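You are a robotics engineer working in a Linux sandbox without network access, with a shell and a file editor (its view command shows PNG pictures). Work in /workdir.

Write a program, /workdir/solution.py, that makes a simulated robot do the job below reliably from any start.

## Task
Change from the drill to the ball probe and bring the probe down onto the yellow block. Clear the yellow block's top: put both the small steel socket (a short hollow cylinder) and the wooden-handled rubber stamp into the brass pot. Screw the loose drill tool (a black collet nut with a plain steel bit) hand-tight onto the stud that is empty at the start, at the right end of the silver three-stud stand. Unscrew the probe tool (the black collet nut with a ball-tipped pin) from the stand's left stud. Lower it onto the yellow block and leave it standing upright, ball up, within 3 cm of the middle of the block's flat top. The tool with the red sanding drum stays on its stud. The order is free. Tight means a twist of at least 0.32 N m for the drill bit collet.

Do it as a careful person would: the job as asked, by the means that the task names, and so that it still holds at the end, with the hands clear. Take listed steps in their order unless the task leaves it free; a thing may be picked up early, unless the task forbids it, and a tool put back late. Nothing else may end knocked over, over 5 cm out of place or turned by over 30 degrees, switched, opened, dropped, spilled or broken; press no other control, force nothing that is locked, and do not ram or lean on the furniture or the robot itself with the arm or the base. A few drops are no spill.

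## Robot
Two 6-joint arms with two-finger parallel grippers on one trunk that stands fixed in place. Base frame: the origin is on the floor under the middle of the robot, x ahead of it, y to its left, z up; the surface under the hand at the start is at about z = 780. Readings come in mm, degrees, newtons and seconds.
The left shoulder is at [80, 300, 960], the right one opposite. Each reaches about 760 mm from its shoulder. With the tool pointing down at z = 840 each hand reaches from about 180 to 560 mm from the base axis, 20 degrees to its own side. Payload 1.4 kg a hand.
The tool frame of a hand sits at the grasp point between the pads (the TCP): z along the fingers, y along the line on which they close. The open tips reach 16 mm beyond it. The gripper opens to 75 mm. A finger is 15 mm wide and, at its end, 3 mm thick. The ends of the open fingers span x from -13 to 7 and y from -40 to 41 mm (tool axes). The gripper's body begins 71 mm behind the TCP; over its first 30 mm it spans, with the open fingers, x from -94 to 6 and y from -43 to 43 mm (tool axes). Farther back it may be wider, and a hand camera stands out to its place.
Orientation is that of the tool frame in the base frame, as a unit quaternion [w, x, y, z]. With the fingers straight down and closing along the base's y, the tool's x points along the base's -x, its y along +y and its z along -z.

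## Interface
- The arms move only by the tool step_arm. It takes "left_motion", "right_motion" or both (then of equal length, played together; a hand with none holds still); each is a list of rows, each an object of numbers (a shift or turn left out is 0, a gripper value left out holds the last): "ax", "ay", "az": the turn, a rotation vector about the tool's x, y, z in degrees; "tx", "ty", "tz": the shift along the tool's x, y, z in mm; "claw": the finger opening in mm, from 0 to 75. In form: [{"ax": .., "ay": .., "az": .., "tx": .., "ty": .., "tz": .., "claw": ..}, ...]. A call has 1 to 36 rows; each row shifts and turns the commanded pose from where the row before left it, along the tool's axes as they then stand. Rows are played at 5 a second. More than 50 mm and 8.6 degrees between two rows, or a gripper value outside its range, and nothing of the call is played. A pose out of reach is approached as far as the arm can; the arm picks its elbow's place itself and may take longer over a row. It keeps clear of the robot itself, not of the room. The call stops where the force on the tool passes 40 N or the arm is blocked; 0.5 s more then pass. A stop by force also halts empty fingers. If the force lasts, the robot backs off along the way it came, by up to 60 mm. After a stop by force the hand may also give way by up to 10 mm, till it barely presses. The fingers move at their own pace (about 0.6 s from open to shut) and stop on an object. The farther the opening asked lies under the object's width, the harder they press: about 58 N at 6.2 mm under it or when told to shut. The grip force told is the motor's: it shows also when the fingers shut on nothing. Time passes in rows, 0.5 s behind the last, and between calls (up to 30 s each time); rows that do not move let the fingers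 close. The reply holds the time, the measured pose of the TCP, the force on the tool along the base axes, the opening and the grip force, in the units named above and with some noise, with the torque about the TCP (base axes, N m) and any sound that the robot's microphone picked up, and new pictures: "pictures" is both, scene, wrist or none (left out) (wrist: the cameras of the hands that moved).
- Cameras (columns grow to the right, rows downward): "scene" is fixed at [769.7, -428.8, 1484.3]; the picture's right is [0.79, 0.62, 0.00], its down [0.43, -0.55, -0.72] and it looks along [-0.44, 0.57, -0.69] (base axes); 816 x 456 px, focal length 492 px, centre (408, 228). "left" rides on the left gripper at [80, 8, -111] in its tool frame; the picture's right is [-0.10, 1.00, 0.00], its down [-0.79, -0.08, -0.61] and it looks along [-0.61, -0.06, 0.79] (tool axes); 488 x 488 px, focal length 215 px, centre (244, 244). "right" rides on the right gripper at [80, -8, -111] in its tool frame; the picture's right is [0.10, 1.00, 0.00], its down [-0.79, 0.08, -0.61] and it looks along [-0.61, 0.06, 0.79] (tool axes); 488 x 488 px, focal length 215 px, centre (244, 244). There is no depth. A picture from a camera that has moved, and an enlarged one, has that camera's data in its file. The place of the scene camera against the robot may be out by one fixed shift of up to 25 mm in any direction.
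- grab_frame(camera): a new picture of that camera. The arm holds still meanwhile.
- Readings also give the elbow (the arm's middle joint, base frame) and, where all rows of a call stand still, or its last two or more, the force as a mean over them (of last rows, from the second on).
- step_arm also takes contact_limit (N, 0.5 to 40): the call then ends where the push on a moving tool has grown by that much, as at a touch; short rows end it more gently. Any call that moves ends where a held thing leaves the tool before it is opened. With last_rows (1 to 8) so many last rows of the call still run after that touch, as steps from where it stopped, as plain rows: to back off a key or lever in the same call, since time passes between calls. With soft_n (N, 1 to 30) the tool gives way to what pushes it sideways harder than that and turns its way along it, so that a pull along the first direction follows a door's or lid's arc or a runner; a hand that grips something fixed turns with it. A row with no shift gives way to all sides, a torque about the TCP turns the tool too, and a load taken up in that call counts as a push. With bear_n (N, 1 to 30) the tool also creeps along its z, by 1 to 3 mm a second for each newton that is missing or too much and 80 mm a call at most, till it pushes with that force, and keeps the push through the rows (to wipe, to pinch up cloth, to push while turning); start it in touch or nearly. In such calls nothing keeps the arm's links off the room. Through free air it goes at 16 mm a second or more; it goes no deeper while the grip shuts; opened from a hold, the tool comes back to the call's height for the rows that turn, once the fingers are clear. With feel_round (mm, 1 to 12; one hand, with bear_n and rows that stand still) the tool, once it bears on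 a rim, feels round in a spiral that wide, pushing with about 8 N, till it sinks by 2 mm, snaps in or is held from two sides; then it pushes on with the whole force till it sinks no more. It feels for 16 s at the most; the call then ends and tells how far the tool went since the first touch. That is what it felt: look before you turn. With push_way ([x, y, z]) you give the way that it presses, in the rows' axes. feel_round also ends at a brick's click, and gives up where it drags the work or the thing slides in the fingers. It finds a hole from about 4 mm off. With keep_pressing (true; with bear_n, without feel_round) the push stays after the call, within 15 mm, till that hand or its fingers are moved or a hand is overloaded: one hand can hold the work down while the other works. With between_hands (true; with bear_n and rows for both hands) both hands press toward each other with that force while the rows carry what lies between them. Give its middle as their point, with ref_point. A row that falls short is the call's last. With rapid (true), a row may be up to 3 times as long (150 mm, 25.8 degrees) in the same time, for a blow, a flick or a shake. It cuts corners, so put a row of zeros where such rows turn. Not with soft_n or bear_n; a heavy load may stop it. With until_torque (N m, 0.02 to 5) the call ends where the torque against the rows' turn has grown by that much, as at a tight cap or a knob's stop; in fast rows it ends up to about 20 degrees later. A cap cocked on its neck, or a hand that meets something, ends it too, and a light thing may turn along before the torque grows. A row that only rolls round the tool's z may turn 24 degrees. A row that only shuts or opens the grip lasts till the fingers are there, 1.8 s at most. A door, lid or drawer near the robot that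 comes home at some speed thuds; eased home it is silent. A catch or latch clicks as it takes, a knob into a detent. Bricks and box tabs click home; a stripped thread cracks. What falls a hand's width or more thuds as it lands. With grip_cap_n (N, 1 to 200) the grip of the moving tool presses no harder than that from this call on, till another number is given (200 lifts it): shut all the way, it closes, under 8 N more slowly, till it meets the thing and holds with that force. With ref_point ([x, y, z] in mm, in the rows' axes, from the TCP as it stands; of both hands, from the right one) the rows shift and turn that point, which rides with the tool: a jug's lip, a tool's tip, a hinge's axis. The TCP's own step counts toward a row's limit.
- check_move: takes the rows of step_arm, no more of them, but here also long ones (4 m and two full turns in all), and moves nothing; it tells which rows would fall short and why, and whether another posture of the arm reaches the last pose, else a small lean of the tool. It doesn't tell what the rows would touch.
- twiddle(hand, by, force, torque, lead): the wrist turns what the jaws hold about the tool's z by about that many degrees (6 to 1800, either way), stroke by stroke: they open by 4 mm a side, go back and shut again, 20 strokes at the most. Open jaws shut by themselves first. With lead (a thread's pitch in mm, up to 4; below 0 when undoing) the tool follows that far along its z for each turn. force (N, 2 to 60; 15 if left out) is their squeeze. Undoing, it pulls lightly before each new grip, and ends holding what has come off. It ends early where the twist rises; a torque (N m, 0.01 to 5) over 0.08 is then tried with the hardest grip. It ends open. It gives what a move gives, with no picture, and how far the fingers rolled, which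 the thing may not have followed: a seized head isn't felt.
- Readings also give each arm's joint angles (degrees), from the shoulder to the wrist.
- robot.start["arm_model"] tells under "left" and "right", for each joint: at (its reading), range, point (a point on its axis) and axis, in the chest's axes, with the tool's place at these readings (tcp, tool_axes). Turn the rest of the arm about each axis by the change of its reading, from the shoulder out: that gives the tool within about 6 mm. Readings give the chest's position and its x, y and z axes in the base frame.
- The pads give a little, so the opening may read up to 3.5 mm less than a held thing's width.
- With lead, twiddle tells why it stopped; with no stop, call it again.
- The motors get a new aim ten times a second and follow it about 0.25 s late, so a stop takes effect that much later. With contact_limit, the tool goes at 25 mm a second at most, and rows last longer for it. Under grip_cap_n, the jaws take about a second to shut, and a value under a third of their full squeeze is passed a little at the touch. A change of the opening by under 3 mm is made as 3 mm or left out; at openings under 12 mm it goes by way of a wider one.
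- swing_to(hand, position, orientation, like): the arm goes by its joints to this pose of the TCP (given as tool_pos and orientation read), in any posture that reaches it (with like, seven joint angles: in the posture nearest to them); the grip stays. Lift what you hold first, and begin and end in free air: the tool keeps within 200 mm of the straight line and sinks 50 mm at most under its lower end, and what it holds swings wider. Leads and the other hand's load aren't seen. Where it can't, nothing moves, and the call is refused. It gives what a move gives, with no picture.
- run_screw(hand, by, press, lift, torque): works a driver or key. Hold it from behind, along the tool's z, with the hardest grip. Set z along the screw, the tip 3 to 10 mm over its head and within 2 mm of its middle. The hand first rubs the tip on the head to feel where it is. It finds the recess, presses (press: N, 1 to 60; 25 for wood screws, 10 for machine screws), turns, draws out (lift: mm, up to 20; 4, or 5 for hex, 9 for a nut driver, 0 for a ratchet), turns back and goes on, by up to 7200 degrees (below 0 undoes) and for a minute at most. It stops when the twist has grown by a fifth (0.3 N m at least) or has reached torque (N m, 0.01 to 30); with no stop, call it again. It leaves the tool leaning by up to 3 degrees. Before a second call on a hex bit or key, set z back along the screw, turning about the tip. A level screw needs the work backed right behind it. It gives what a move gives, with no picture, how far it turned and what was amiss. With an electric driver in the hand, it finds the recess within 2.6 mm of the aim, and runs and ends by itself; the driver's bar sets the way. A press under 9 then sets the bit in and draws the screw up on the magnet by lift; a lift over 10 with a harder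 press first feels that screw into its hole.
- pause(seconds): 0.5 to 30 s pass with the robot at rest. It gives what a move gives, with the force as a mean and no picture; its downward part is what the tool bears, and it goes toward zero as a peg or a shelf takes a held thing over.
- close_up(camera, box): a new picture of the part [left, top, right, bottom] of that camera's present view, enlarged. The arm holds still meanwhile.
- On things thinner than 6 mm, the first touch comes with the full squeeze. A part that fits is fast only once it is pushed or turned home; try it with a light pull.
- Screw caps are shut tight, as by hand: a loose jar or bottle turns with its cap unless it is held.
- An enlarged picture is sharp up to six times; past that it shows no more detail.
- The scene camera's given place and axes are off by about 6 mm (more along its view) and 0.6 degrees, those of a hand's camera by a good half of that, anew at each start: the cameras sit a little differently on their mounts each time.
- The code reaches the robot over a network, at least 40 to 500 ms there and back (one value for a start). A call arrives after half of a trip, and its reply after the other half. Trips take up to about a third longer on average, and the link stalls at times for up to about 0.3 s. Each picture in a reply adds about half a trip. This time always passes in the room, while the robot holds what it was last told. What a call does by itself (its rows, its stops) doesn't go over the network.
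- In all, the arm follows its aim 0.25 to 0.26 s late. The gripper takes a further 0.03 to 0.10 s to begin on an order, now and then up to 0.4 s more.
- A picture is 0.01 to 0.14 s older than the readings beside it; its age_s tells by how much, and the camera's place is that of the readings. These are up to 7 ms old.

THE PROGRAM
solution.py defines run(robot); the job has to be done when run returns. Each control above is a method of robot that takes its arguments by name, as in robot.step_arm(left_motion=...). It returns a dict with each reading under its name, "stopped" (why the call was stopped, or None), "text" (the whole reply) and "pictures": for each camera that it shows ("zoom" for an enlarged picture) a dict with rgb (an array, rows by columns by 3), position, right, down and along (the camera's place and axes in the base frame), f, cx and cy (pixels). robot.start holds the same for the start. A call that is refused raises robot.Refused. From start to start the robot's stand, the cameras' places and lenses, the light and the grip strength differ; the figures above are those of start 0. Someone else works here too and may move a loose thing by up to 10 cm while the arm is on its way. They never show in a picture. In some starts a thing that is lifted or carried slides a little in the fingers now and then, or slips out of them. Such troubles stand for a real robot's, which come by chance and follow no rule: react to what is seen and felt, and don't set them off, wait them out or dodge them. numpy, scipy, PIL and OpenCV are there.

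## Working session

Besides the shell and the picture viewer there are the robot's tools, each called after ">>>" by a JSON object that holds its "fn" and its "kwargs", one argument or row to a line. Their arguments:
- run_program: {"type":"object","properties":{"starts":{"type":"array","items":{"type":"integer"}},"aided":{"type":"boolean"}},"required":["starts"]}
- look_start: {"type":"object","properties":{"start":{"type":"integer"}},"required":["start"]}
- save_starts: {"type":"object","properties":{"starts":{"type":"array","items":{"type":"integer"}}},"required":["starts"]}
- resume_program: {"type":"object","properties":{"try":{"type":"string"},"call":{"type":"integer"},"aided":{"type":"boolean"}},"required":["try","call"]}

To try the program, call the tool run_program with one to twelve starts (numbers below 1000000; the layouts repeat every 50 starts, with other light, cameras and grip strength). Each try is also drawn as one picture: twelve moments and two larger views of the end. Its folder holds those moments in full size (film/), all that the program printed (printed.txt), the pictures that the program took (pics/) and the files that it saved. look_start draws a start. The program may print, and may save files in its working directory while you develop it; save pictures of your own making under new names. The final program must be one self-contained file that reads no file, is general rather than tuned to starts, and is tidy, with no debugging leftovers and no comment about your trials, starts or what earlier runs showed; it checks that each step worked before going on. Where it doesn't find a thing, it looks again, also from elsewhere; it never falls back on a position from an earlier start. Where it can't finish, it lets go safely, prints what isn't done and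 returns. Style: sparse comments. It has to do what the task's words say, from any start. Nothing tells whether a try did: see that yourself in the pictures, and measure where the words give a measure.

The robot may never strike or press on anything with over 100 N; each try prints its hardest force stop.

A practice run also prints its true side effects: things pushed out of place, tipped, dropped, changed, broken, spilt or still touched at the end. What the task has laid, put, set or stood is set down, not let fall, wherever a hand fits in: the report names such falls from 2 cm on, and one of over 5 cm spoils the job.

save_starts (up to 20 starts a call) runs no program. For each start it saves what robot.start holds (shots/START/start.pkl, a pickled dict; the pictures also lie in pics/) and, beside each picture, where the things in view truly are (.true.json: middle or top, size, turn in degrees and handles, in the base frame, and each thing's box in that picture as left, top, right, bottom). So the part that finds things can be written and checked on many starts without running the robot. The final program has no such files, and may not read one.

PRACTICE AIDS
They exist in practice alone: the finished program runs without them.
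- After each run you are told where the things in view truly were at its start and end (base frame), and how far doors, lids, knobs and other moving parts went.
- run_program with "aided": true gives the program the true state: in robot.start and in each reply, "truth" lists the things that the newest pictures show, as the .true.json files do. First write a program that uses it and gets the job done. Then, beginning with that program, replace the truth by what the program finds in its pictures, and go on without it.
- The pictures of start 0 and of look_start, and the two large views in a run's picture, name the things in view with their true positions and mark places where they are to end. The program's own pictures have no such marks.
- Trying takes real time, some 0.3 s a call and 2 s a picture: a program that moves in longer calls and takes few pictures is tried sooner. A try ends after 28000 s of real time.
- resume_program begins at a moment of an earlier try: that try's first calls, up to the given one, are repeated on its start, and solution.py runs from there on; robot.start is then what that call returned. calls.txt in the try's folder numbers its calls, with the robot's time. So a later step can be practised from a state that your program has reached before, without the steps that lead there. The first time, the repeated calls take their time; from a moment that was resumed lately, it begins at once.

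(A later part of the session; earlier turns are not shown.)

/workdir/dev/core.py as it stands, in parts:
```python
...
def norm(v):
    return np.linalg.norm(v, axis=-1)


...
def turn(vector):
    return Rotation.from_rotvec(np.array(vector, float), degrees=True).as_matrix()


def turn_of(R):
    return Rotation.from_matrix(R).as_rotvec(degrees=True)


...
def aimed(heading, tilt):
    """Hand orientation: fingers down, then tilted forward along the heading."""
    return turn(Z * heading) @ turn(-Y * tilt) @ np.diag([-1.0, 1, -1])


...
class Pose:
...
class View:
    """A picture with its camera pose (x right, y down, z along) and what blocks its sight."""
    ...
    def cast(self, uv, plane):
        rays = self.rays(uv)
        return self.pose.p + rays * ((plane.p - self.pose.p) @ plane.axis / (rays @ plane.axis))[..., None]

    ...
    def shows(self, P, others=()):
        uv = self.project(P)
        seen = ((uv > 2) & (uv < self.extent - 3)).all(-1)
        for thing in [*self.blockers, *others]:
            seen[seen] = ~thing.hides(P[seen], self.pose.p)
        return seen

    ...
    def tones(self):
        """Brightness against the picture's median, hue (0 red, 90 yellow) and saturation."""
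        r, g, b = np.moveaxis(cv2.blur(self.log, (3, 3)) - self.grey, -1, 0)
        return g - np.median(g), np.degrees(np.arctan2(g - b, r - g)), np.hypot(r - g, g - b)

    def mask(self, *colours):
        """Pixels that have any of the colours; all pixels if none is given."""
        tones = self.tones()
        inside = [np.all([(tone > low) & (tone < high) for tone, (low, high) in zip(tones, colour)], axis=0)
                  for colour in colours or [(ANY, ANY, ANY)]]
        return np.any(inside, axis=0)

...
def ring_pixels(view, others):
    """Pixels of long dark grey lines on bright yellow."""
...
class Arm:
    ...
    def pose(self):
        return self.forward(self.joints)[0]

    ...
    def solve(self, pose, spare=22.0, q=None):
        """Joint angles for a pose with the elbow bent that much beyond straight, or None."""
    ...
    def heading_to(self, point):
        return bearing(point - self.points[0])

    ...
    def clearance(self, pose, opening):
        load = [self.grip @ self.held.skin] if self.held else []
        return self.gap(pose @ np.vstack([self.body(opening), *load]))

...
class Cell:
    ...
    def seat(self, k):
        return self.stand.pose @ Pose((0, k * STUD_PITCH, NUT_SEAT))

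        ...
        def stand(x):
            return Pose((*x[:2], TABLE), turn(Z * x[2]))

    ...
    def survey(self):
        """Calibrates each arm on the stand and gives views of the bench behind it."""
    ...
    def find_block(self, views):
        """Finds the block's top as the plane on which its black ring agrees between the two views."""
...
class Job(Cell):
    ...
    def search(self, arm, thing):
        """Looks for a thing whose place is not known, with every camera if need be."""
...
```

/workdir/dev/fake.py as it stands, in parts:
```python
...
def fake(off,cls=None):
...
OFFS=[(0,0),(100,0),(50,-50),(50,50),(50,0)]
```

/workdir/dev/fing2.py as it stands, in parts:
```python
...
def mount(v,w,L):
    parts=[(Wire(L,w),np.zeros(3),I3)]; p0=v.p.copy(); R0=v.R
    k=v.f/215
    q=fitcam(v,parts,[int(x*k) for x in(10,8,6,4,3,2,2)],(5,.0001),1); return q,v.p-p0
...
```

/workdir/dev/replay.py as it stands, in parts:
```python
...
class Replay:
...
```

View /workdir/pics/v.jpg

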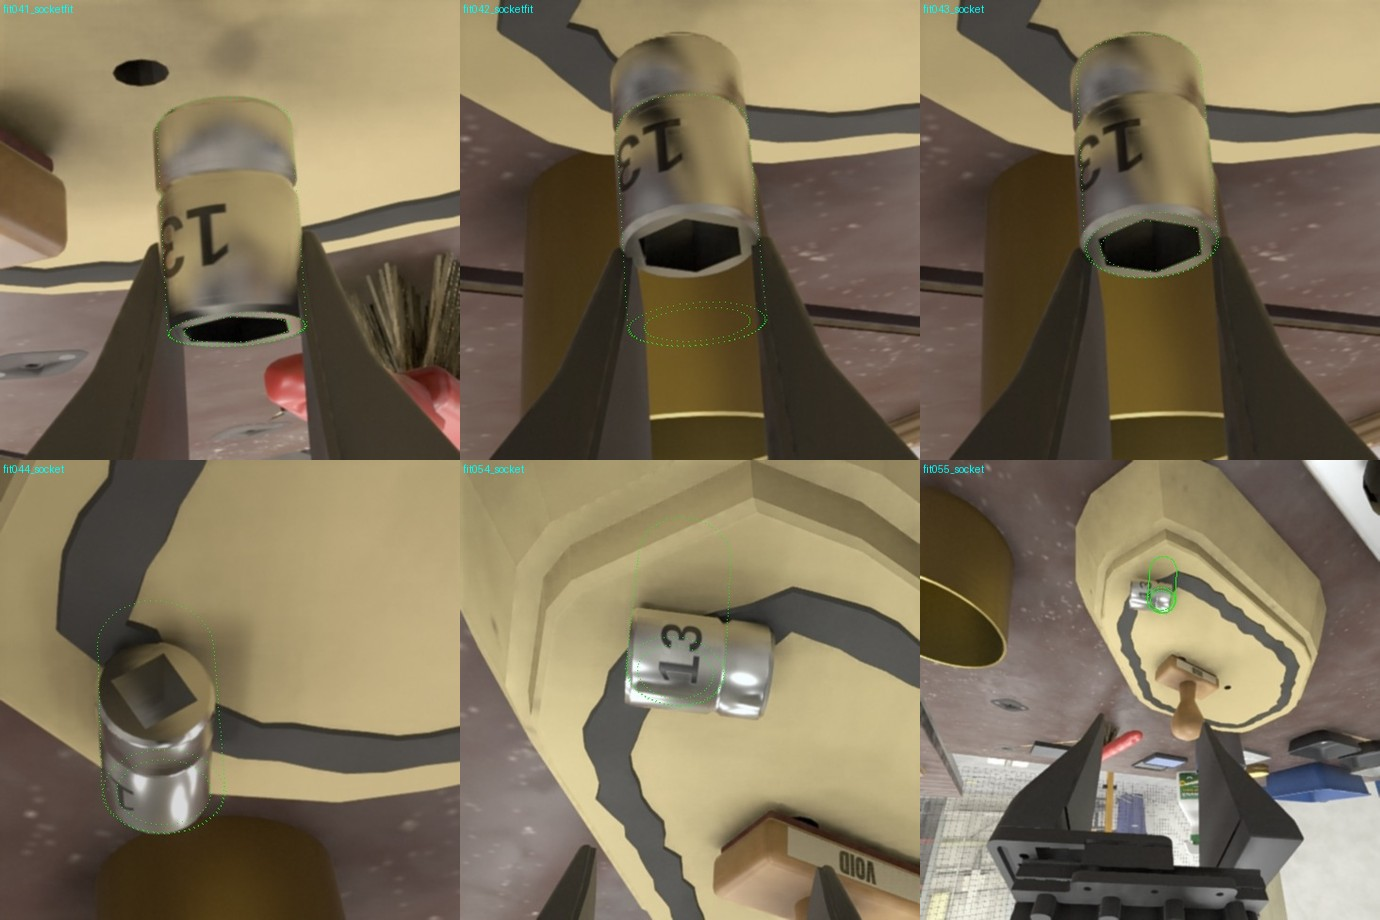

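```bash
cd /workdir/runs; python3 - <<'E'
import re,glob,numpy as np
for f in sorted(glob.glob('019_*/log.txt')+glob.glob('020_*/log.txt')):
    out=[];t=0;L=open(f).read().split('\n')
    for i,l in enumerate(L):
        m=re.search(r' t=([\d.]+)',l)
        if m:t=m.group(1)
        m=re.match(r'\s+fit\[(\d+)\] (\w+).*moved \[(.*)\] share ([\d.]+)',l)
        if m and m.group(2)!='stud':
            d=np.array(m.group(3).split(),float)
            if np.linalg.norm(d[:3])>4.5 or float(m.group(4))<.68 or abs(d[4])>4: out.append(f"   t={t} {l.strip()[:130]}"+(' || '+L[i+1].strip()[:90] if 'detect' in L[i+1] else ''))
    print(f); print(*out,sep='\n') if out else 0
E
```

```text
019_start0/log.txt
019_start1/log.txt
   t=318.1 fit[36] socket [15.6 -0.3 25.6] [  58.2 -117.4  -28.8] moved [ 0.1  0.5 -0.4  0.1  6.8 -0.2] share 0.78
   t=386.4 fit[44] stamp [49.4 -2.5 40.5] [ -18.9 -121.7    7. ] moved [ 1.1 -2.2  2.2  3.  -0.2 -0.3] share 0.55 || detect[45] stamp [49.8 -2.7 40.7] [ -21.5 -122.5    7.7] share 0.82 0.4s
019_start2/log.txt
019_start3/log.txt
   t=709.9 fit[68] probe tool [ 5.7  0.3 19.2] [  -0.  -138.6    0.5] moved [-0.7  0.3 -1.5 -0.4  6.4  0.1] share 0.61 || detect[69] probe tool [ 5.8 -0.2 16.7] [  -0.2 -142.9   -0.5] share 0.89 0.3s
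019_start4/log.txt
019_start5/log.txt
020_start10/log.txt
020_start11/log.txt
020_start12/log.txt
   t=347.0 fit[42] socket [17.5  0.1 26.6] [ -25.  -141.5    7.1] moved [ 1.  -0.1 -0.6  0.6 -3.9 -0.4] share 0.31 || detect[43] socket [19.7 -0.4 39.5] [ -26.3 -148.1    5.4] share 0.83 0.3s
020_start13/log.txt
020_start14/log.txt
020_start15/log.txt
   t=280.6 fit[32] socket [ 5.1  0.2 29. ] [ -22.5 -157.8    4.9] moved [-2.8  0.  -3.  -0.4 -4.2  0.2] share 0.39 || detect[33] socket [10.  -0.  37.6] [ -22.  -153.6    4.5] share 0.91 0.3s
020_start16/log.txt
020_start17/log.txt
   t=566.0 fit[45] probe tool [ 7.9 -0.  18.6] [  -0.4 -139.7   -0.9] moved [ 0.5 -0.  -1.4  0.6  0.3 -0.5] share 0.67 || detect[46] probe tool [10.3 -0.  15.1] [  -0.3 -134.    -0.9] share 0.80 0.3s
   t=575.8 fit[47] probe tool [ 7.8  0.  17.3] [  -0.3 -139.    -1.1] moved [-2.5  0.   2.1  0.1 -5.  -0.1] share 0.81
020_start18/log.txt
020_start19/log.txt
020_start6/log.txt
   t=59.1 fit[24] drill tool [ 3.3 -0.1 23.2] [  27.  -158.9   -4.4] moved [ 1.4 -0.   3.  -0.1 -5.8  0. ] share 0.86
   t=670.0 fit[57] probe tool [11.7 -0.2 17.3] [  -0.3 -135.5   -0.6] moved [ 0.9 -0.   2.2 -0.1 -5.6  0.1] share 0.52 || detect[58] probe tool [13.4 -0.1 18.4] [  -0.1 -133.1   -0.2] share 0.78 0.3s
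020_start8/log.txt
   t=342.4 fit[43] stamp [41.5  0.1 49.4] [161.9 -20.9 -61.7] moved [-0.6 -0.7  0.7  1.7 -3.6  2. ] share 0.64 || detect[44] stamp [42.5 -0.4 48.7] [159.3 -23.7 -65.8] share 0.85 0.5s
```

```bash
cd /workdir/runs; python3 - <<'E'
import re,glob,numpy as np
for f in sorted(glob.glob('019_*/log.txt')+glob.glob('020_*/log.txt')):
    L=open(f).read().split('\n'); ctx=''
    def P(l):
        m=re.search(r'p=(\[[^]]*\]) F=(\[[^]]*\])',l); return np.array(eval(m.group(1))),np.array(eval(m.group(2)))
    for i,l in enumerate(L):
        if l.startswith('X> ') and l.split()[1] in('put_in_pot','move_probe','mount_drill'): ctx=l.split()[-1][:6]
        if l.startswith('X< feel') and ctx!='mount_':
            made,lag=map(float,l.split('[')[1].strip(']').split()); n=round((made+lag)/4)
            S=[x for x in L[:i] if 'step_arm' in x][-n-1:]; ps=np.array([P(x)[0] for x in S]); Fs=np.array([P(x)[1] for x in S])
            nx=[x for x in L[i:] if 'step_arm' in x][:2]
            print(f[4:-8].replace('start',''),ctx,S[-1].split()[3],'dz',' '.join('%.1f'%v for v in -np.diff(ps[:,2])),'| Fz',' '.join('%.0f'%v for v in Fs[1:,2]),'| fwd %.0f'%np.linalg.norm((ps[-1]-ps[max(0,len(ps)-5)])[:2]),'ease %.1f open %.1f'%(P(nx[0])[0][2]-ps[-1,2],P(nx[1])[0][2]-P(nx[0])[0][2]))
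E
```

```text
0 socket l dz 6.5 2.0 1.1 0.4 0.4 0.1 | Fz 2 1 4 5 6 8 | fwd 2 ease 0.2 open -8.1
0 stamp r dz 3.7 3.7 4.2 2.1 0.6 0.5 0.2 | Fz 1 2 3 2 3 4 4 | fwd 7 ease 0.4 open -1.8
0 move_p l dz 7.0 1.0 1.5 0.5 1.4 0.3 | Fz -0 -0 1 1 1 6 | fwd 2 ease 0.5 open -0.1
1 socket l dz 3.3 3.0 0.2 0.3 0.6 0.4 0.6 | Fz 1 2 3 2 3 3 3 | fwd 8 ease 1.1 open -1.6
1 stamp l dz 2.6 1.0 0.1 0.1 | Fz 0 2 2 4 | fwd 5 ease 0.2 open -0.6
1 stamp r dz 5.4 0.4 2.6 4.4 5.7 1.2 0.1 -0.0 0.3 0.1 | Fz 2 2 1 2 0 0 2 3 3 3 | fwd 4 ease 1.2 open -0.5
1 move_p l dz 5.8 0.6 -0.5 0.3 0.3 | Fz 1 1 2 2 5 | fwd 6 ease 0.4 open -1.1
2 socket l dz 5.8 1.1 1.4 -0.1 0.1 0.1 0.4 | Fz -1 1 -2 1 2 3 4 | fwd 7 ease 0.7 open 0.5
2 stamp r dz 5.8 3.0 2.4 0.1 0.5 0.3 | Fz 1 2 3 3 3 4 | fwd 6 ease 0.3 open -1.8
2 move_p l dz 4.5 4.3 1.7 0.5 -0.0 0.3 -0.2 | Fz 1 1 0 2 4 2 4 | fwd 8 ease 0.8 open -0.3
3 socket l dz 6.1 -0.3 0.2 1.7 1.6 0.3 | Fz -1 0 1 -0 3 5 | fwd 3 ease 0.6 open 0.1
3 stamp l dz 3.4 1.8 4.6 1.6 4.0 0.2 0.1 0.1 | Fz 0 2 0 2 2 2 3 6 | fwd 7 ease 0.7 open 0.3
3 stamp r dz 6.1 3.0 5.3 4.1 3.3 1.8 0.4 0.8 0.6 0.2 1.1 | Fz 2 1 2 1 1 3 2 4 3 2 4 | fwd 6 ease 0.9 open -1.7
3 move_p l dz 6.3 0.3 0.4 -0.2 0.4 | Fz 4 3 5 7 7 | fwd 5 ease 0.5 open 0.5
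4 socket l dz 2.5 4.9 2.7 0.7 0.3 0.4 | Fz 2 2 2 3 4 5 | fwd 8 ease 0.6 open -2.3
4 stamp r dz 4.8 4.4 2.5 0.2 0.7 0.3 | Fz 2 1 2 3 4 4 | fwd 5 ease 0.5 open -1.5
4 move_p l dz 1.3 0.6 3.6 0.5 -0.0 -0.1 | Fz -0 -1 0 1 3 3 | fwd 2 ease 1.6 open 1.3
5 socket l dz 2.6 5.4 2.5 0.2 0.2 -0.1 | Fz 1 1 2 4 6 6 | fwd 2 ease 0.1 open 0.4
5 stamp r dz 6.7 3.2 0.6 -0.1 0.5 0.7 | Fz 1 3 4 4 4 4 | fwd 8 ease 0.4 open -4.8
5 move_p l dz 1.8 4.6 4.4 0.1 0.3 0.2 | Fz 2 1 0 4 6 6 | fwd 1 ease 0.3 open -1.0
10 socket l dz 5.0 3.0 1.3 -0.0 0.4 | Fz 2 0 4 4 7 | fwd 3 ease 0.5 open -1.9
10 stamp r dz 5.1 2.9 2.0 0.6 0.3 0.2 | Fz 2 2 2 3 4 4 | fwd 6 ease 0.6 open -0.5
10 move_p l dz 4.3 4.1 0.9 0.3 0.1 | Fz 1 1 2 5 7 | fwd 3 ease 0.5 open -3.4
12 socket l dz 0.3 3.8 1.1 0.4 0.4 0.3 0.2 | Fz -0 -1 2 2 1 2 2 | fwd 6 ease 5.8 open 0.0
12 stamp r dz 6.7 3.6 4.0 2.8 0.6 0.8 0.6 0.6 | Fz 1 1 2 2 2 5 4 4 | fwd 7 ease 0.9 open -4.4
12 move_p l dz -0.3 5.9 2.5 0.2 0.1 -0.3 | Fz 1 2 2 2 3 5 | fwd 6 ease 0.3 open 0.0
13 socket l dz 4.8 4.1 1.9 0.1 0.3 -0.0 | Fz 0 2 2 4 4 6 | fwd 5 ease 0.3 open 0.7
13 stamp r dz 7.1 3.7 5.2 0.4 0.2 0.1 0.6 0.3 0.4 | Fz 4 2 2 2 4 3 3 3 4 | fwd 6 ease 1.5 open -8.5
13 move_p l dz 4.5 0.4 3.8 0.2 2.7 1.4 0.3 | Fz -1 -0 0 -0 1 2 4 | fwd 4 ease 1.1 open 0.0
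14 socket l dz -0.1 4.8 1.2 0.5 0.2 | Fz 1 1 2 5 5 | fwd 5 ease 0.3 open -0.6
14 stamp r dz 4.8 3.9 3.7 2.6 0.3 -0.1 0.1 | Fz 3 2 1 2 3 3 4 | fwd 6 ease 0.7 open -2.6
14 move_p l dz 1.4 0.8 0.3 0.1 | Fz 2 2 3 4 | fwd 6 ease 0.6 open -0.8
15 socket l dz 5.7 0.9 0.2 0.2 0.2 | Fz 1 -0 4 4 5 | fwd 2 ease 0.5 open -0.1
15 stamp r dz 5.9 3.6 5.9 2.7 0.5 0.7 0.5 0.3 | Fz 2 3 1 3 2 3 5 4 | fwd 7 ease 0.5 open -2.6
15 move_p l dz 1.0 0.3 0.2 0.6 -0.2 | Fz 1 2 3 3 4 | fwd 3 ease 7.3 open 0.5
16 socket l dz 6.4 3.5 1.8 0.1 0.2 0.4 | Fz 1 1 2 3 3 4 | fwd 9 ease 0.5 open -2.3
16 stamp l dz 3.0 4.7 4.2 1.2 -0.5 0.7 -0.1 | Fz 2 2 2 2 3 3 4 | fwd 7 ease 0.5 open -3.3
16 stamp r dz 2.7 0.6 -0.2 0.4 0.4 | Fz 1 3 2 3 4 | fwd 8 ease 0.9 open 1.3
16 move_p l dz 3.3 0.8 0.2 5.3 1.5 1.2 0.3 -0.4 | Fz -3 -0 -1 -1 0 0 1 2 | fwd 5 ease 1.8 open 0.5
17 stamp r dz 4.4 4.2 3.5 0.6 -0.0 0.4 0.2 | Fz 3 1 2 2 3 3 4 | fwd 7 ease 0.7 open -2.7
17 move_p l dz 3.9 3.5 2.5 3.2 0.8 -0.5 0.2 | Fz 1 2 0 2 2 3 4 | fwd 4 ease 1.0 open 0.4
18 socket l dz 2.9 5.7 2.7 2.0 -0.1 0.7 | Fz 1 1 2 1 2 6 | fwd 5 ease 0.0 open 0.0
18 stamp l dz 8.5 2.1 0.5 0.3 0.2 0.1 | Fz 1 2 2 4 4 6 | fwd 8 ease 0.2 open -2.6
18 stamp r dz 7.2 2.5 3.8 0.5 1.0 0.2 0.4 | Fz 1 2 3 2 3 4 4 | fwd 7 ease 0.5 open -1.7
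18 move_p l dz 3.0 3.7 0.4 -0.2 -0.1 0.1 | Fz 2 1 1 2 3 4 | fwd 6 ease 0.4 open 0.1
19 stamp r dz 4.4 3.9 3.7 3.2 0.7 0.6 0.3 0.6 | Fz 1 2 2 3 2 3 2 4 | fwd 6 ease 0.9 open -4.4
19 move_p l dz 2.5 3.8 3.2 0.5 -0.0 -0.1 | Fz 1 2 3 3 6 6 | fwd 4 ease 0.4 open -0.1
6 socket l dz -2.2 6.6 2.8 1.8 0.3 | Fz 2 2 1 2 4 | fwd 2 ease 0.4 open -0.8
6 stamp l dz 3.8 5.1 2.7 -0.0 0.6 0.2 | Fz 2 1 2 2 3 4 | fwd 6 ease 0.5 open -1.3
6 stamp r dz 1.2 5.0 5.1 2.8 3.9 1.2 0.4 0.1 0.8 0.1 | Fz 2 2 1 2 1 1 2 3 2 3 | fwd 6 ease 1.0 open 1.4
6 move_p l dz -0.0 4.5 0.6 0.5 0.3 -0.2 | Fz 0 0 2 3 2 2 | fwd 8 ease 0.6 open 0.4
8 socket l dz 4.9 2.3 0.4 0.5 0.4 | Fz 1 1 2 4 4 | fwd 6 ease 0.1 open -1.6
8 stamp l dz 3.2 3.4 2.9 2.3 0.2 0.9 0.4 | Fz 1 2 1 2 2 2 6 | fwd 6 ease 0.8 open 0.8
8 stamp r dz 6.2 4.9 3.0 -0.0 0.6 0.4 -0.0 | Fz 1 2 3 2 4 4 4 | fwd 5 ease 0.4 open -2.7
8 move_p l dz 9.5 -0.1 0.2 0.3 -0.1 | Fz -1 2 2 3 7 | fwd 5 ease 0.2 open -0.5
```

```bash
cd /workdir/dev; cat replay.py grab.py plan.py fake.py | cut -c1-220; grep -B12 -A8 "no free way" ../runs/020_start6/log.txt | sed -E 's/M=\[[^]]*\]//; s/step_arm //' | cut -c1-150
```

```text
import sys,os; sys.path.insert(0,'/workdir/dev')
import pickle,numpy as np,cv2,time
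class End(Exception): pass
class Replay:
    class Refused(Exception): pass
    def __init__(s,run):
        s.start,s.calls=pickle.load(open(f'/workdir/runs/{run}/calls.pkl','rb')); s.i=0
    def __getattr__(s,name):
        def f(**k):
            if s.i>=len(s.calls): raise End()
            n,kk,r=s.calls[s.i]; s.i+=1
            if n!=name: raise End(f'call {s.i}: {n} vs {name}')
            r.setdefault('text',''); return r
        return f
"Replays a run with the current core and stores every detect/fit situation."
import sys,pickle,copy,numpy as np,core
from replay import *
from core import *
S=[]
_d=core.detect
def detect(thing,view,places,attitudes,step,sd,others=(),**k):
    r=_d(thing,view,places,attitudes,step,sd,others,**k)
    v=copy.copy(view); v.log=view.log.astype(np.float16); v.blockers=[copy.copy(b) for b in view.blockers]
    S.append(dict(n=rp.i,thing=copy.copy(thing),view=v,places=places,attitudes=attitudes,step=step,sd=sd,others=[copy.copy(o) for o in others],k=k,r=r,by=sys._getframe(2).f_code.co_name))
    return r
core.detect=detect
rp=Replay(sys.argv[1])
try: core.run(rp)
except End as e: print('end',e)
pickle.dump(S,open(f'/tmp/sit_{sys.argv[1]}.pkl','wb')); print(len(S))
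from fake import *
for off in OFFS:
    c=fake(off,Job); print(off); L,Rr=c.left,c.right
    j3=lambda a,p:int(a.solve(p,3)[2])
    g=c.grasp_for(Rr,c.drill,c.drill.pose,20); Rr.held,Rr.grip=c.drill,g[1].inv@c.drill.pose
    h=c.sweep(Rr,c.drill,c.seat(-1)); print('  drill tilt',g[3],'J3',j3(Rr,g[1]),'sweep',int(h[-1]-h[0])); Rr.held=None; c.drill.pose=c.seat(-1)
    def pick(arm,thing,least=0,most=60):
        g=c.grasp_for(arm,thing,thing.pose,least,most); arm.held,arm.grip=thing,g[1].inv@thing.pose; print('  pick',thing.name,arm.side,'tilt',g[3],'J3',j3(arm,g[1]),(least,most))
    def sd(arm,place): arm.held.pose=place; arm.held=None; print('  set',place.p-np.r_[off,0],'inside %.0f'%c.inside_ring(place.p))
    c.pick,c.set_down=pick,sd
    for thing in c.socket,c.stamp:
        arm,pot=Rr,c.pot; t=time.time()
        natural = arm.heading_to(pot.pose.p)
        least = next((tilt for tilt in range(20, 60, 5) if arm.solve(holding(pot.pose + 100 * Z, thing, natural, tilt), 19) is not None), 60)
        least, most = (least, 60) if thing is c.stamp else (least - 10, 55)
        if not c.grasp_for(arm, thing, thing.pose, least, most): c.pass_over(thing, least, most)
        pick(arm,thing,least,most)
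        r=(c.stamp_release if thing is c.stamp else c.socket_release)(arm)
        print('  release tilt %.0f low %.0f lean %.0f'%(angle(r.axis,-Z),(r@arm.grip@thing.skin)[:,2].min()-787,angle((r@arm.grip).axis,Z)),'J3',j3(arm,r),'%.1fs'%(time.time()-t)); arm.held=None; thing.pose=None
    g=c.grasp_for(L,c.probe,c.top,20); L.grip=holding(Pose(),c.probe,0,g[3]).inv; h=c.sweep(L,c.probe,c.seat(1)); print('  probe tilt',g[3],'J3',j3(L,g[1]),'sweep',int(h[-1]-h[0]))
import sys,os; sys.path.insert(0,'/workdir/dev')
import pickle,numpy as np,cv2,time
from core import *
import core
np.set_printoptions(precision=1,suppress=True,linewidth=220)
class R: pass
def fake(off,cls=None):
    r=R(); r.start=pickle.load(open('/workdir/shots/0/start.pkl','rb')); c=(cls or Cell)(r); o=np.r_[off,0]
    c.stand.pose=Pose(o+(400,80,780)); c.probe.pose=c.seat(1)
    c.top=Pose(o+(580,110,835),turn(4*X))
    c.rim=np.array([(-80,-70),(-45,-118),(45,-118),(80,-70),(80,70),(45,118),(-45,118),(-80,70)],np.float32); edge=c.rim
    corners = [c.top @ np.c_[edge + unit(edge) * wider, np.full(len(edge), z)] for wider, z in ((16, 0), (32, -15), (38, -70))]
    c.block = Thing("yellow block", [Hull(np.vstack(corners))], pose=Pose())
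    c.stamp.pose=c.top@Pose((0,-32,0)); c.socket.pose=c.top@Pose((0,34,0)); c.pot.pose=Pose(o+(600,-120,780)); c.drill.pose=Pose(o+(490,-110,780))
    return c
OFFS=[(0,0),(100,0),(50,-50),(50,50),(50,0)]
   detect[46] stamp [641.   25.1 829.1] [  4.7   0.9 -32.4] share 0.76 0.7s
#249 t=400.9 r n=4   p=[633.6, 27.2, 918.0] F=[1.1, 0.5, 2.2]  w=54.0 g=0.0
#250 t=401.8 r n=1   p=[634.5, 26.3, 912.7] F=[-0.6, 0.2, 1.4]  w=54.0 g=0.0
#251 close_up {'camera': 'right', 'box': [151, 89, 341, 279]}
   detect[47] stamp [641.8  24.4 829.4] [  4.8   0.8 -32.1] share 0.82 0.5s
#252 t=404.1 r n=3   p=[635.1, 24.5, 900.1] F=[-5.2, -1.7, 2.4]  w=54.0 g=0.0
#253 t=405.9 r n=2 [0.0]  p=[634.8, 24.9, 899.1] F=[-1.7, -0.7, 0.8]  w=30.0 g=53.1
#254 t=407.4 r n=4   p=[633.3, 24.2, 906.4] F=[-0.9, 0.2, -2.1]  w=30.0 g=52.2
#255 close_up {'camera': 'right', 'box': [147, 107, 346, 306]}
   fit[48] stamp [43.  -1.6 40.4] [  63.4 -114.   -33.8] moved [-1.2 -0.8  0.6 -0.4 -1.4 -2.2] share 0.79
X> stamp_release
X< stamp_release [-5.8 -1.6 78.7] tilt 53 low 18 0.1s
X! put_in_pot: the right arm has no free way to [ 693. -130.  951.]
X> back_off
#256 t=409.8 r n=5   p=[631.9, 23.8, 950.3] F=[0.2, 0.0, -3.9]  w=30.0 g=52.2
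X> put_in_pot stamp
X> search brass pot
X> stamp_release
X< stamp_release [-5.8 -1.6 78.7] tilt 53 low 18 0.1s
#257 t=412.0 r n=7   p=[696.6, -122.9, 970.7] F=[-16.1, -3.6, -4.1]  w=30.0 g=52.5
#258 close_up {'camera': 'right', 'box': [147, 108, 346, 307]}
```

```bash
cd /workdir/dev; cat > ringdbg.py <<'E'
import sys,pickle,glob,numpy as np,core
from replay import *
from core import *
np.set_printoptions(precision=1,suppress=True,linewidth=220)
OFF={0:(0,0),1:(100,0),2:(50,-50),3:(50,50),4:(50,0)}
for run in sys.argv[1:]:
    rp=Replay(run); j=Job(rp)
    try: views=j.survey()
    except Exception as e: print(run,'fail',e); continue
    pickle.dump((j.stand.pose,[(v.pose,v.f,v.c,v.log.astype(np.float16),v.grey,v.blockers) for v in views]),open(f'/tmp/sv_{run}.pkl','wb'))
    ok=j.find_block(views); s=int(run.split('start')[1]); o=np.r_[OFF[s%5],0]
    print(run,ok,'top err',j.top.p-o-(580,110,835),'rel stand',j.top.p-j.stand.pose.p-(180,30,55),'tilt',turn_of(j.top.R),'extent',j.rim.min(0),j.rim.max(0),flush=True)
E
timeout 560 python3 ringdbg.py $(cd ../runs; ls -d 019_* 020_*)
```

```text
019_start0 True top err [10.6  8.8 -2.6] rel stand [-2.6  4.  -2.6] tilt [4.6 0.8 0. ] extent [ -74.7 -120.3] [ 82.4 118.4]
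019_start1 True top err [-4.9 -4.3 -2.8] rel stand [-4.2  1.4 -2.8] tilt [ 4.6 -2.2  0. ] extent [ -70.6 -121.8] [ 79.2 111.3]
019_start2 True top err [ 0.1  6.5 -2.7] rel stand [ 0.3  3.4 -2.7] tilt [4.6 0.5 0. ] extent [ -78.1 -121. ] [ 81.5 114.9]
019_start3 True top err [ 0.4  7.6 -2. ] rel stand [ 0.   4.3 -2. ] tilt [4.4 0.2 0. ] extent [ -77.4 -121.5] [ 80.  114.5]
019_start4 True top err [ 5.3 -2.6 -3. ] rel stand [ 1.6  1.8 -3. ] tilt [4.5 0.3 0. ] extent [ -79.9 -120. ] [ 81.9 114.5]
019_start5 True top err [-16.7   1.2  -1. ] rel stand [-18.8   0.6  -1. ] tilt [4.4 0.4 0. ] extent [ -60.9 -116.8] [ 65.8 116. ]
020_start10 True top err [-3.2  7.6 -2. ] rel stand [-2.   5.1 -2. ] tilt [4.3 0.6 0. ] extent [ -75.5 -120.5] [ 84.4 117.5]
020_start11 fail the stand was not found
020_start12 True top err [ 3.   4.6 -2. ] rel stand [ 0.6  2.7 -2. ] tilt [4.3 0.7 0. ] extent [ -79.8 -120.2] [ 82.4 114.4]
020_start13 True top err [-7.9 -0.1 -1. ] rel stand [-4.1  0.7 -1. ] tilt [4.8 0.7 0. ] extent [ -75.5 -118.4] [ 83.9 116.3]
020_start14 True top err [ 2.3  1.5 -4.5] rel stand [ 2.5  1.7 -4.5] tilt [ 5.1 -0.2  0. ] extent [ -77.1 -120.9] [ 79.4 114.1]
020_start15 True top err [-4.   7.5 -2.3] rel stand [ 0.9  3.7 -2.3] tilt [4.5 0.8 0. ] extent [ -79.2 -121.4] [ 81.6 114.6]
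020_start16 True top err [-10.4  -1.4  -2.3] rel stand [-2.  -0.5 -2.3] tilt [4.6 0.2 0. ] extent [ -75.6 -117.7] [ 84.  117.3]
020_start17 True top err [-11.9   5.1  -4. ] rel stand [ 0.7  6.1 -4. ] tilt [4.3 0.7 0. ] extent [ -77.8 -122. ] [ 80.9 115.7]
020_start18 True top err [10.7  5.  -3. ] rel stand [ 1.   2.6 -3. ] tilt [4.5 1.  0. ] extent [ -79.8 -121.2] [ 82.1 114.9]
020_start19 True top err [-1.6  0.4 -2.3] rel stand [ 0.   1.9 -2.3] tilt [4.7 0.5 0. ] extent [ -78.4 -120.4] [ 82.6 114.1]
020_start6 True top err [ 6.1 -5.4 -5. ] rel stand [ 4.7  1.  -5. ] tilt [4.6 0.5 0. ] extent [ -80.7 -121.6] [ 83.  114.3]
020_start8 True top err [16.4  2.6 -3.8] rel stand [-0.8  4.4 -3.8] tilt [4.9 1.6 0. ] extent [ -75.8 -121.2] [ 86.8 117.9]
```

```bash
cd /workdir/dev; cat > svload.py <<'E'
import pickle,numpy as np,core
from core import *
np.set_printoptions(precision=1,suppress=True,linewidth=220)
def load(run):
    st,vs=pickle.load(open(f'/tmp/sv_{run}.pkl','rb')); out=[]
    for pose,f,c,log,grey,bl in vs:
        v=View.__new__(View); v.pose,v.f,v.c,v.log,v.grey,v.blockers=pose,f,c,log.astype(np.float32),grey,bl; v.extent=np.array(v.log.shape[1::-1]); out.append(v)
    return st,out
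def img(v): return np.clip(np.exp(v.log)-20,0,255).astype(np.uint8)
E
python3 - <<'E'
from svload import *
ims=[]
for run in '019_start5','020_start8':
  st,vs=load(run)
  for v in vs:
    im=img(v); a=im.copy(); uv=ring_pixels(v,[]).astype(int); a[uv[:,1],uv[:,0]]=(0,255,0); ims+=[im,a] if run.endswith('5') else [a]
cv2.imwrite('../pics/v.jpg',np.vstack([np.hstack(ims[:3]),np.hstack(ims[3:6])])[...,::-1])
E
```

```text
(no output)
```

View /workdir/pics/v.jpg

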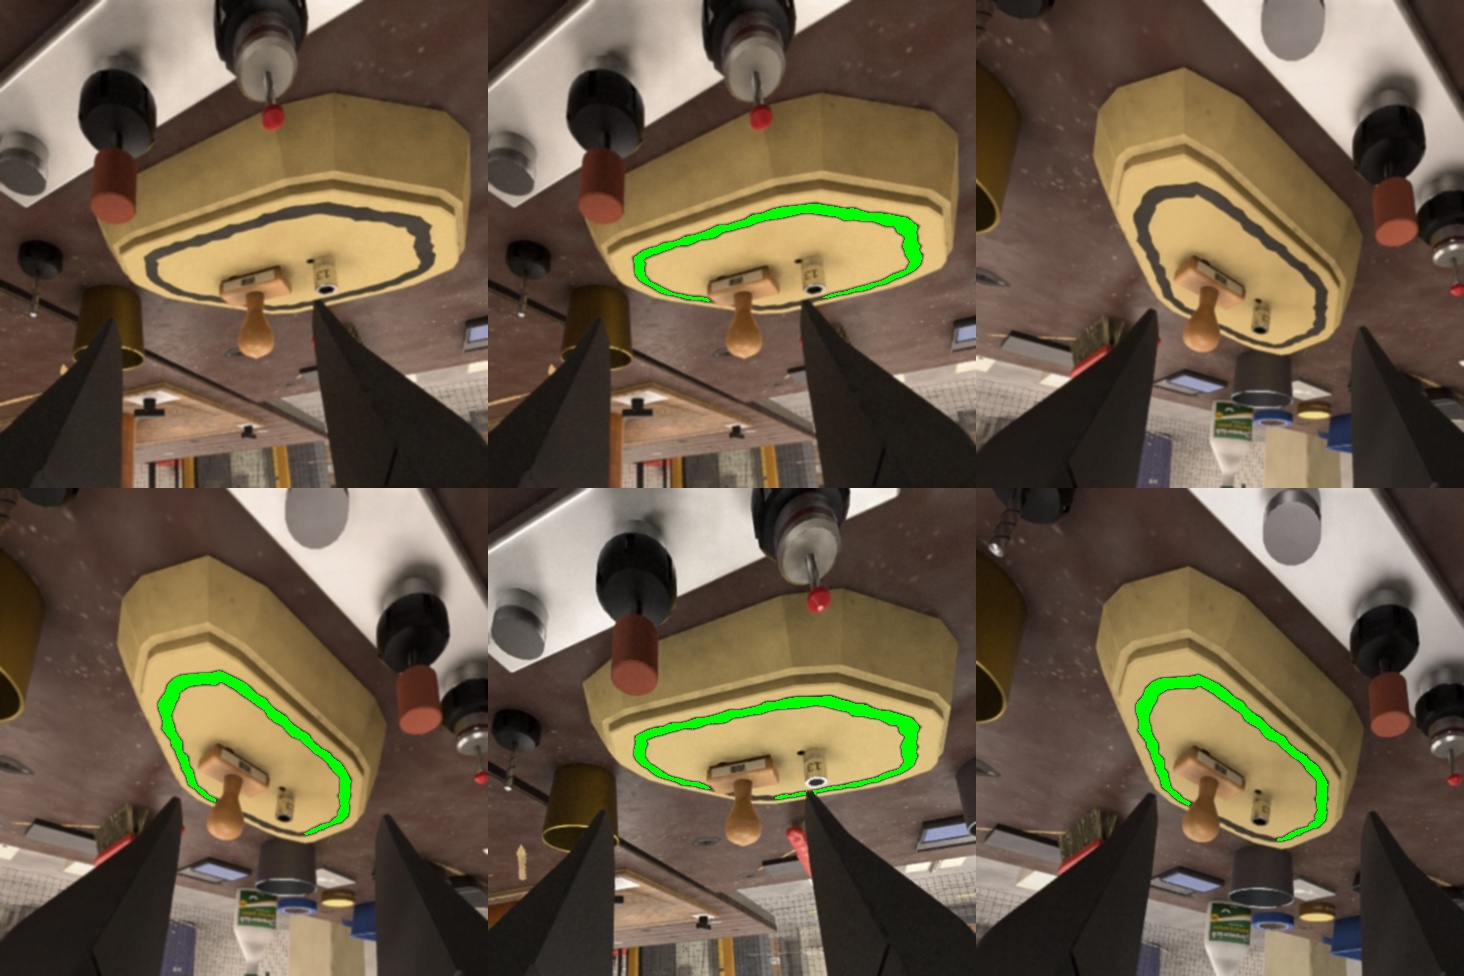

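```bash
cd /workdir/dev; cat > ring2.py <<'E'
from svload import *
import glob,sys
def mk(dl,sat):
  def ring_pixels(view, others):
    light, _, saturation = view.tones()
    yellow = view.mask(YELLOW)
    level = np.percentile(light[yellow], 75) if yellow.any() else 0
    yellow &= light > level - 0.45
    disc = cv2.getStructuringElement(cv2.MORPH_ELLIPSE, (27, 27))
    dark = (cv2.morphologyEx(yellow.astype(np.uint8), cv2.MORPH_CLOSE, disc) > 0) & (light < level - dl) & (saturation < sat*np.median(saturation[yellow]))
    _, labels, stats, _ = cv2.connectedComponentsWithStats(dark.astype(np.uint8))
    uv = np.argwhere(dark & (norm(stats[:, 2:4]) > 60)[labels])[:, ::-1].astype(float)
    return uv[view.shows(view.cast(uv, Pose((TABLE + 55) * Z)), others)]
  return ring_pixels
class R: pass
r=R(); r.start=pickle.load(open('/workdir/shots/0/start.pkl','rb')); j=Job(r)
runs=[f[8:-4] for f in sorted(glob.glob('/tmp/sv_*'))]
st,vs=load('019_start5'); l,h,s=vs[0].tones(); print(np.median(s[vs[0].mask(YELLOW)]))
for dl,sat in (0.4,0.7),(0.3,0.8),(0.25,0.85):
  core.ring_pixels=mk(dl,sat); print(dl,sat); E=[]
  for run in runs:
    st,vs=load(run); j.stand.pose=st; j.probe.pose=j.seat(1); j.block=None
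    ok=j.find_block(vs); E.append(np.r_[ok,j.top.p-st.p-(180,30,55),np.ptp(j.rim,axis=0),turn_of(j.top.R)[:2]])
  E=np.array(E); print(E.min(0),E.max(0),E[5],sep='\n')
E
python3 ring2.py
```

```text
0.38877691193073555
0.4 0.7
[  1.  -18.2  -0.7  -4.5 125.2 233.9   4.2  -1. ]
[  1.    2.7   7.4  -0.9 164.5 239.2   5.    1.5]
[  1.  -18.2   0.2  -0.9 125.2 234.3   4.4   0.3]
0.3 0.8
[  1.   -4.7  -0.5  -4.9 160.  236.    4.1  -0.1]
[  1.    4.9   7.4  -0.7 165.4 240.6   5.    1.4]
[  1.   -4.7   2.1  -1.3 162.  236.4   4.5   1.1]
0.25 0.85
[  1.   -3.5  -1.4  -5.  154.  234.4   4.   -4.3]
[  1.    5.5   7.1  -0.9 167.7 247.6   5.2   1.2]
[  1.   -3.5   4.1  -0.9 158.2 236.    4.3  -0.1]
```

```bash
cd /workdir/runs; n=$(grep -n "X> grip_on_stud" 019_start4/log.txt | head -1 | cut -d: -f1); sed -n "$n,\$p" 019_start4/log.txt | grep -E "detect|fit|n=1[0-9]|n=[6-9]|STOP|\[0.0\]" | sed -E 's/step_arm //; s/ g=.*STOP/ STOP/' | cut -c1-150 | head -48; for r in 019_* 020_*; do python3 - $r <<'E'
import sys,re,numpy as np
L=open(sys.argv[1]+'/log.txt').read().split('\n'); on=0; F=[]
for l in L:
    if l.startswith('X> unscrew'): on=1
    if l.startswith('X> set_down'): on=0
    m=re.search(r'n=(\d+).*F=(\[[^]]*\]).*w=([\d.]+)',l)
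    if on and m and int(m.group(1))>6 and float(m.group(3))<45: F.append(np.linalg.norm(eval(m.group(2))))
print(sys.argv[1],len(F),np.round(F).astype(int))
E
done
```

```text
#201 t=406.3 r n=15   p=[293.5, -360.7, 985.5] F=[3.3, 0.3, 1.3] M=[0.0, -0.03, -0.08] w=40.0 g=0.1
#202 t=411.1 l n=19 [63.5]  p=[452.6, 174.3, 920.2] F=[-6.6, 0.1, -1.5] M=[0.11, -0.01, 0.06] w=63.9 g=0.1
   detect[48] probe tool [453.3 156.6 816.8] [-0.  -0.  -0.6] share 0.91 0.2s
#204 t=414.7 l n=8   p=[453.8, 166.1, 844.5] F=[1.2, 0.6, 1.5] M=[0.05, 0.06, -0.04] w=63.9 g=0.1
   detect[49] probe tool [453.6 156.3 816.6] [ 0.   0.  -0.6] share 0.86 0.2s
#210 t=422.2 l n=2 [0.0]  p=[455.5, 166.6, 832.8] F=[4.7, -0.5, 0.5] M=[0.0, 0.04, 0.05] w=40.9 g=56.9
#211 t=426.1 l n=15   p=[446.0, 162.9, 834.3] F=[1.1, 2.1, -0.4] M=[0.27, 0.36, -0.13] w=40.9 g=57.2
#217 t=436.8 l n=15   p=[453.3, 164.6, 835.8] F=[-6.8, 0.1, -0.5] M=[0.05, -0.03, 0.05] w=58.0 g=0.0
#219 t=440.1 l n=2 [0.0]  p=[455.8, 166.1, 834.4] F=[-2.9, -0.1, 0.4] M=[0.06, -0.12, 0.03] w=40.9 g=57.1
#220 t=444.0 l n=15   p=[447.3, 163.7, 836.3] F=[-1.6, 3.9, -1.3] M=[0.18, 0.11, -0.13] w=40.9 g=56.9
#226 t=454.8 l n=15   p=[453.3, 165.7, 833.9] F=[-6.4, -1.1, 0.5] M=[0.0, -0.01, 0.05] w=58.0 g=0.0
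#228 t=457.5 l n=2 [0.0]  p=[455.7, 166.8, 834.5] F=[-3.3, -1.1, -0.1] M=[0.07, -0.15, 0.07] w=41.2 g=57.7
#229 t=461.4 l n=15   p=[446.3, 163.2, 836.6] F=[-2.6, 3.4, 0.2] M=[0.24, 0.18, -0.08] w=41.2 g=56.9
#235 t=472.1 l n=15   p=[453.0, 164.8, 835.1] F=[-6.5, -0.2, 0.1] M=[0.06, -0.01, 0.08] w=57.0 g=0.1
#237 t=475.4 l n=2 [0.0]  p=[455.6, 166.3, 835.0] F=[-5.5, -0.7, 1.3] M=[0.08, -0.19, 0.03] w=40.9 g=56.8
#238 t=479.3 l n=15   p=[447.0, 163.6, 837.2] F=[-0.8, 4.4, -0.9] M=[0.24, 0.23, -0.12] w=40.9 g=57.0
#244 t=490.1 l n=15   p=[452.1, 165.0, 835.6] F=[-6.0, -0.7, 0.1] M=[0.09, 0.01, 0.05] w=58.0 g=0.1
#246 t=493.3 l n=2 [0.0]  p=[455.7, 166.9, 834.9] F=[-6.3, -0.5, -0.8] M=[0.02, -0.39, 0.09] w=41.2 g=57.2
#247 t=497.5 l n=16   p=[446.6, 163.2, 837.1] F=[0.8, 2.2, -0.3] M=[0.22, 0.2, -0.09] w=41.2 g=56.5
#253 t=508.3 l n=15   p=[453.9, 166.7, 836.5] F=[-6.6, -0.4, 1.0] M=[0.04, -0.04, 0.06] w=57.0 g=0.0
#254 t=510.3 l n=2 [0.0]  p=[455.6, 166.8, 836.2] F=[-5.8, -0.6, 0.2] M=[0.06, -0.26, 0.09] w=41.2 g=57.0
#255 t=514.3 l n=15   p=[446.6, 163.2, 838.3] F=[-2.3, 5.5, -0.1] M=[0.3, 0.1, -0.14] w=41.2 g=56.0
#261 t=525.0 l n=15   p=[450.5, 164.2, 835.9] F=[-9.2, -1.2, 1.0] M=[0.05, -0.01, 0.03] w=57.0 g=0.0
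#263 t=528.2 l n=2 [0.0]  p=[455.9, 166.1, 834.7] F=[-5.1, -0.3, -0.5] M=[0.09, -0.29, 0.1] w=40.9 g=56.9
#264 t=532.2 l n=15   p=[447.2, 163.5, 836.7] F=[-1.0, 4.6, 1.0] M=[0.28, 0.28, -0.07] w=40.9 g=56.7
#270 t=542.9 l n=15   p=[451.5, 167.0, 837.0] F=[-7.1, 0.1, 1.1] M=[0.07, -0.03, 0.06] w=58.0 g=0.0
#272 t=545.6 l n=2 [0.0]  p=[455.6, 167.2, 836.7] F=[-2.5, -0.2, 0.8] M=[-0.01, -0.02, -0.03] w=41.2 g=57.4
#273 t=549.7 l n=15   p=[445.9, 163.2, 839.0] F=[2.2, 1.7, 0.5] M=[0.14, 0.17, -0.13] w=41.2 g=57.1
#279 t=560.4 l n=15   p=[452.7, 167.0, 836.5] F=[-4.7, -0.8, -0.4] M=[0.07, -0.03, 0.05] w=57.4 g=0.2
#281 t=563.6 l n=2 [0.0]  p=[455.7, 166.9, 837.5] F=[-1.7, -2.4, 0.7] M=[0.12, -0.16, 0.09] w=41.2 g=57.0
#282 t=567.6 l n=15   p=[446.6, 163.3, 839.4] F=[-4.0, 5.0, -0.3] M=[0.04, 0.01, -0.11] w=41.2 g=57.4
#288 t=578.3 l n=15   p=[454.9, 164.4, 840.6] F=[-6.9, -0.2, 0.6] M=[0.05, -0.03, 0.06] w=57.0 g=0.0
#290 t=581.6 l n=2 [0.0]  p=[455.7, 165.9, 838.0] F=[-4.2, -0.7, 0.4] M=[0.06, 0.0, 0.01] w=40.9 g=56.6
#291 t=585.7 l n=16   p=[447.4, 163.6, 839.9] F=[-1.9, 3.0, -1.4] M=[0.24, 0.28, -0.09] w=40.9 g=57.1
#297 t=596.5 l n=15   p=[452.5, 161.9, 840.7] F=[-6.3, 0.0, -0.7] M=[0.05, -0.06, 0.06] w=58.0 g=0.0
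#299 t=599.7 l n=2 [0.0]  p=[455.8, 166.6, 838.7] F=[-2.9, -1.3, 1.2] M=[0.07, -0.05, 0.02] w=41.2 g=57.0
#300 t=603.8 l n=16   p=[446.7, 163.5, 840.5] F=[-1.6, 2.8, -1.1] M=[0.19, 0.13, -0.1] w=41.2 g=56.5
#306 t=614.4 l n=15   p=[454.3, 163.9, 841.2] F=[-8.0, -0.3, 0.2] M=[0.07, 0.02, 0.07] w=57.0 g=0.0
#308 t=617.1 l n=2 [0.0]  p=[455.6, 166.2, 838.6] F=[-2.3, 0.0, -0.2] M=[0.06, -0.03, 0.01] w=41.2 g=56.9
#309 t=621.0 l n=15   p=[447.1, 163.8, 840.5] F=[-2.1, 3.4, 0.3] M=[0.28, 0.13, -0.15] w=41.2 g=56.4
#315 t=632.2 l n=15   p=[450.7, 165.0, 837.6] F=[-7.9, -0.8, -0.2] M=[0.02, -0.03, 0.08] w=57.0 g=0.0
#317 t=634.9 l n=2 [0.0]  p=[455.7, 166.2, 838.8] F=[-2.7, 0.1, -0.6] M=[0.06, -0.1, 0.04] w=40.9 g=57.3
#318 t=638.6 l n=15   p=[446.8, 165.3, 841.1] F=[1.6, 0.3, 0.6] M=[0.04, 0.06, 0.02] w=40.9 STOP stopped in row 14 (left hand): the force on the tool 
   fit[50] probe tool [ 8.5  0.2 19. ] [   0.1 -143.7    0.3] moved [ 1.1  0.2 -1.  -0.2 -3.7  0.1] share 0.92
#324 t=648.0 l n=13   p=[629.1, 112.7, 871.5] F=[7.5, -2.9, -0.1] M=[0.03, 0.11, 0.06] w=40.9 g=57.3 stops so far: 1, the hardest at 40 N
   fit[51] probe tool [ 8.4  0.2 19.2] [   0.  -144.     0.2] moved [-0.1  0.   0.2  0.1 -0.3 -0. ] share 0.94
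#337 t=664.9 l n=8   p=[610.6, 123.1, 953.3] F=[13.0, -4.7, 2.7] M=[-0.05, 0.0, -0.04] w=57.0 g=0.1 stops so far: 1, the hardest at 40 N
   detect[52] probe tool [634.2 107.8 838.9] [  4.5   0.5 -18.4] share 0.87 0.2s
019_start0 13 [5 3 2 1 2 2 3 6 5 2 5 2 6]
019_start1 13 [8 8 5 3 3 4 4 5 6 6 4 6 9]
019_start2 13 [5 2 2 5 5 3 3 4 4 2 3 5 7]
019_start3 13 [ 3 10  4  8  3  6  1  4  6  6  2  4  8]
019_start4 13 [2 4 4 5 2 6 5 3 6 4 3 4 2]
019_start5 13 [2 6 6 2 3 7 2 4 3 1 5 1 6]
020_start10 13 [3 3 1 4 1 2 1 3 3 3 2 2 8]
020_start11 0 []
020_start12 13 [7 3 5 5 5 6 3 5 5 3 4 4 5]
020_start13 13 [4 3 5 6 5 1 3 2 7 3 5 3 6]
020_start14 13 [4 4 4 4 5 3 3 3 5 7 4 5 4]
020_start15 12 [3 6 3 2 7 6 5 1 5 7 4 3]
020_start16 13 [5 5 4 6 5 5 4 3 5 6 3 4 7]
020_start17 13 [6 4 7 4 3 5 5 7 6 7 4 4 8]
020_start18 13 [5 2 3 3 5 4 2 4 5 2 4 5 6]
020_start19 13 [3 2 3 7 4 2 5 4 6 6 4 2 5]
020_start6 13 [4 5 5 4 3 4 6 4 4 3 4 5 6]
020_start8 13 [2 3 3 3 2 5 5 2 3 2 2 4 7]
```

```bash
cd /workdir/dev; python3 - <<'E'
from fake import *
for off in OFFS:
    c=fake(off,Job); a=c.right
    if off==(0,0): print(a.limits.T,a.zero)
    c.socket.pose=None
    P=c.pot.pose.p; nat=a.heading_to(P); res=[]
    for aside,tilt,h in itertools.product(range(-180,181,30),(0,-15,-30),(200,240,280)):
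        for back in range(0,120,10):
            R=aimed(nat+aside,tilt); pose=Pose(P+h*Z-turn(Z*nat)@(back*X)-R@a.mount.p,R)
            q0=np.r_[-a.sign*nat,a.zero[1:]]; 
            qs=[a.solve(pose,15,np.r_[q0[:5],q0[5]+s*aside]) for s in (1,-1)]; qs=[q for q in qs if q is not None]
            if qs and a.clearance(pose,75)>20: res.append((round(back/(h-80),2),abs(aside),aside,tilt,h,back,qs[0].round().tolist())); break
    res.sort(); print(off,*[r for r in res if r[1]<=90][:1],*res[:2],sep='\n  ')
E
```

```text
[[-148.  -88.    2.  -88.    2. -118.]
 [ 173.  118.  175.   88.  178.  118.]] [ 0.1 26.9 93.2 60.5 90.4 -0.2]
(0, 0)
  (0.55, 90, 90, -30, 280, 110, [35.0, 53.0, 51.0, 86.0, 119.0, -71.0])
  (0.0, 120, 120, -30, 280, 0, [31.0, 58.0, 42.0, 71.0, 119.0, -110.0])
  (0.05, 120, -120, -30, 280, 10, [5.0, 61.0, 36.0, 74.0, 61.0, 109.0])
(100, 0)
  (0.45, 120, 120, -30, 280, 90, [28.0, 60.0, 37.0, 73.0, 119.0, -110.0])
  (0.55, 120, -120, -30, 280, 110, [2.0, 59.0, 40.0, 72.0, 61.0, 109.0])
(50, -50)
  (0.92, 90, 90, -30, 200, 110, [28.0, 68.0, 41.0, 80.0, 119.0, -72.0])
  (0.15, 120, 120, -30, 280, 30, [25.0, 60.0, 37.0, 73.0, 119.0, -110.0])
  (0.19, 120, 120, -15, 240, 30, [25.0, 64.0, 30.0, 81.0, 104.0, -108.0])
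(50, 50)
  (0.3, 120, 120, -30, 280, 60, [34.0, 60.0, 38.0, 72.0, 119.0, -110.0])
  (0.35, 120, -120, -30, 280, 70, [8.0, 64.0, 31.0, 76.0, 61.0, 109.0])
(50, 0)
  (0.2, 120, 120, -30, 280, 40, [30.0, 62.0, 34.0, 74.0, 119.0, -110.0])
  (0.3, 120, -120, -30, 280, 60, [3.0, 60.0, 38.0, 73.0, 61.0, 109.0])
```

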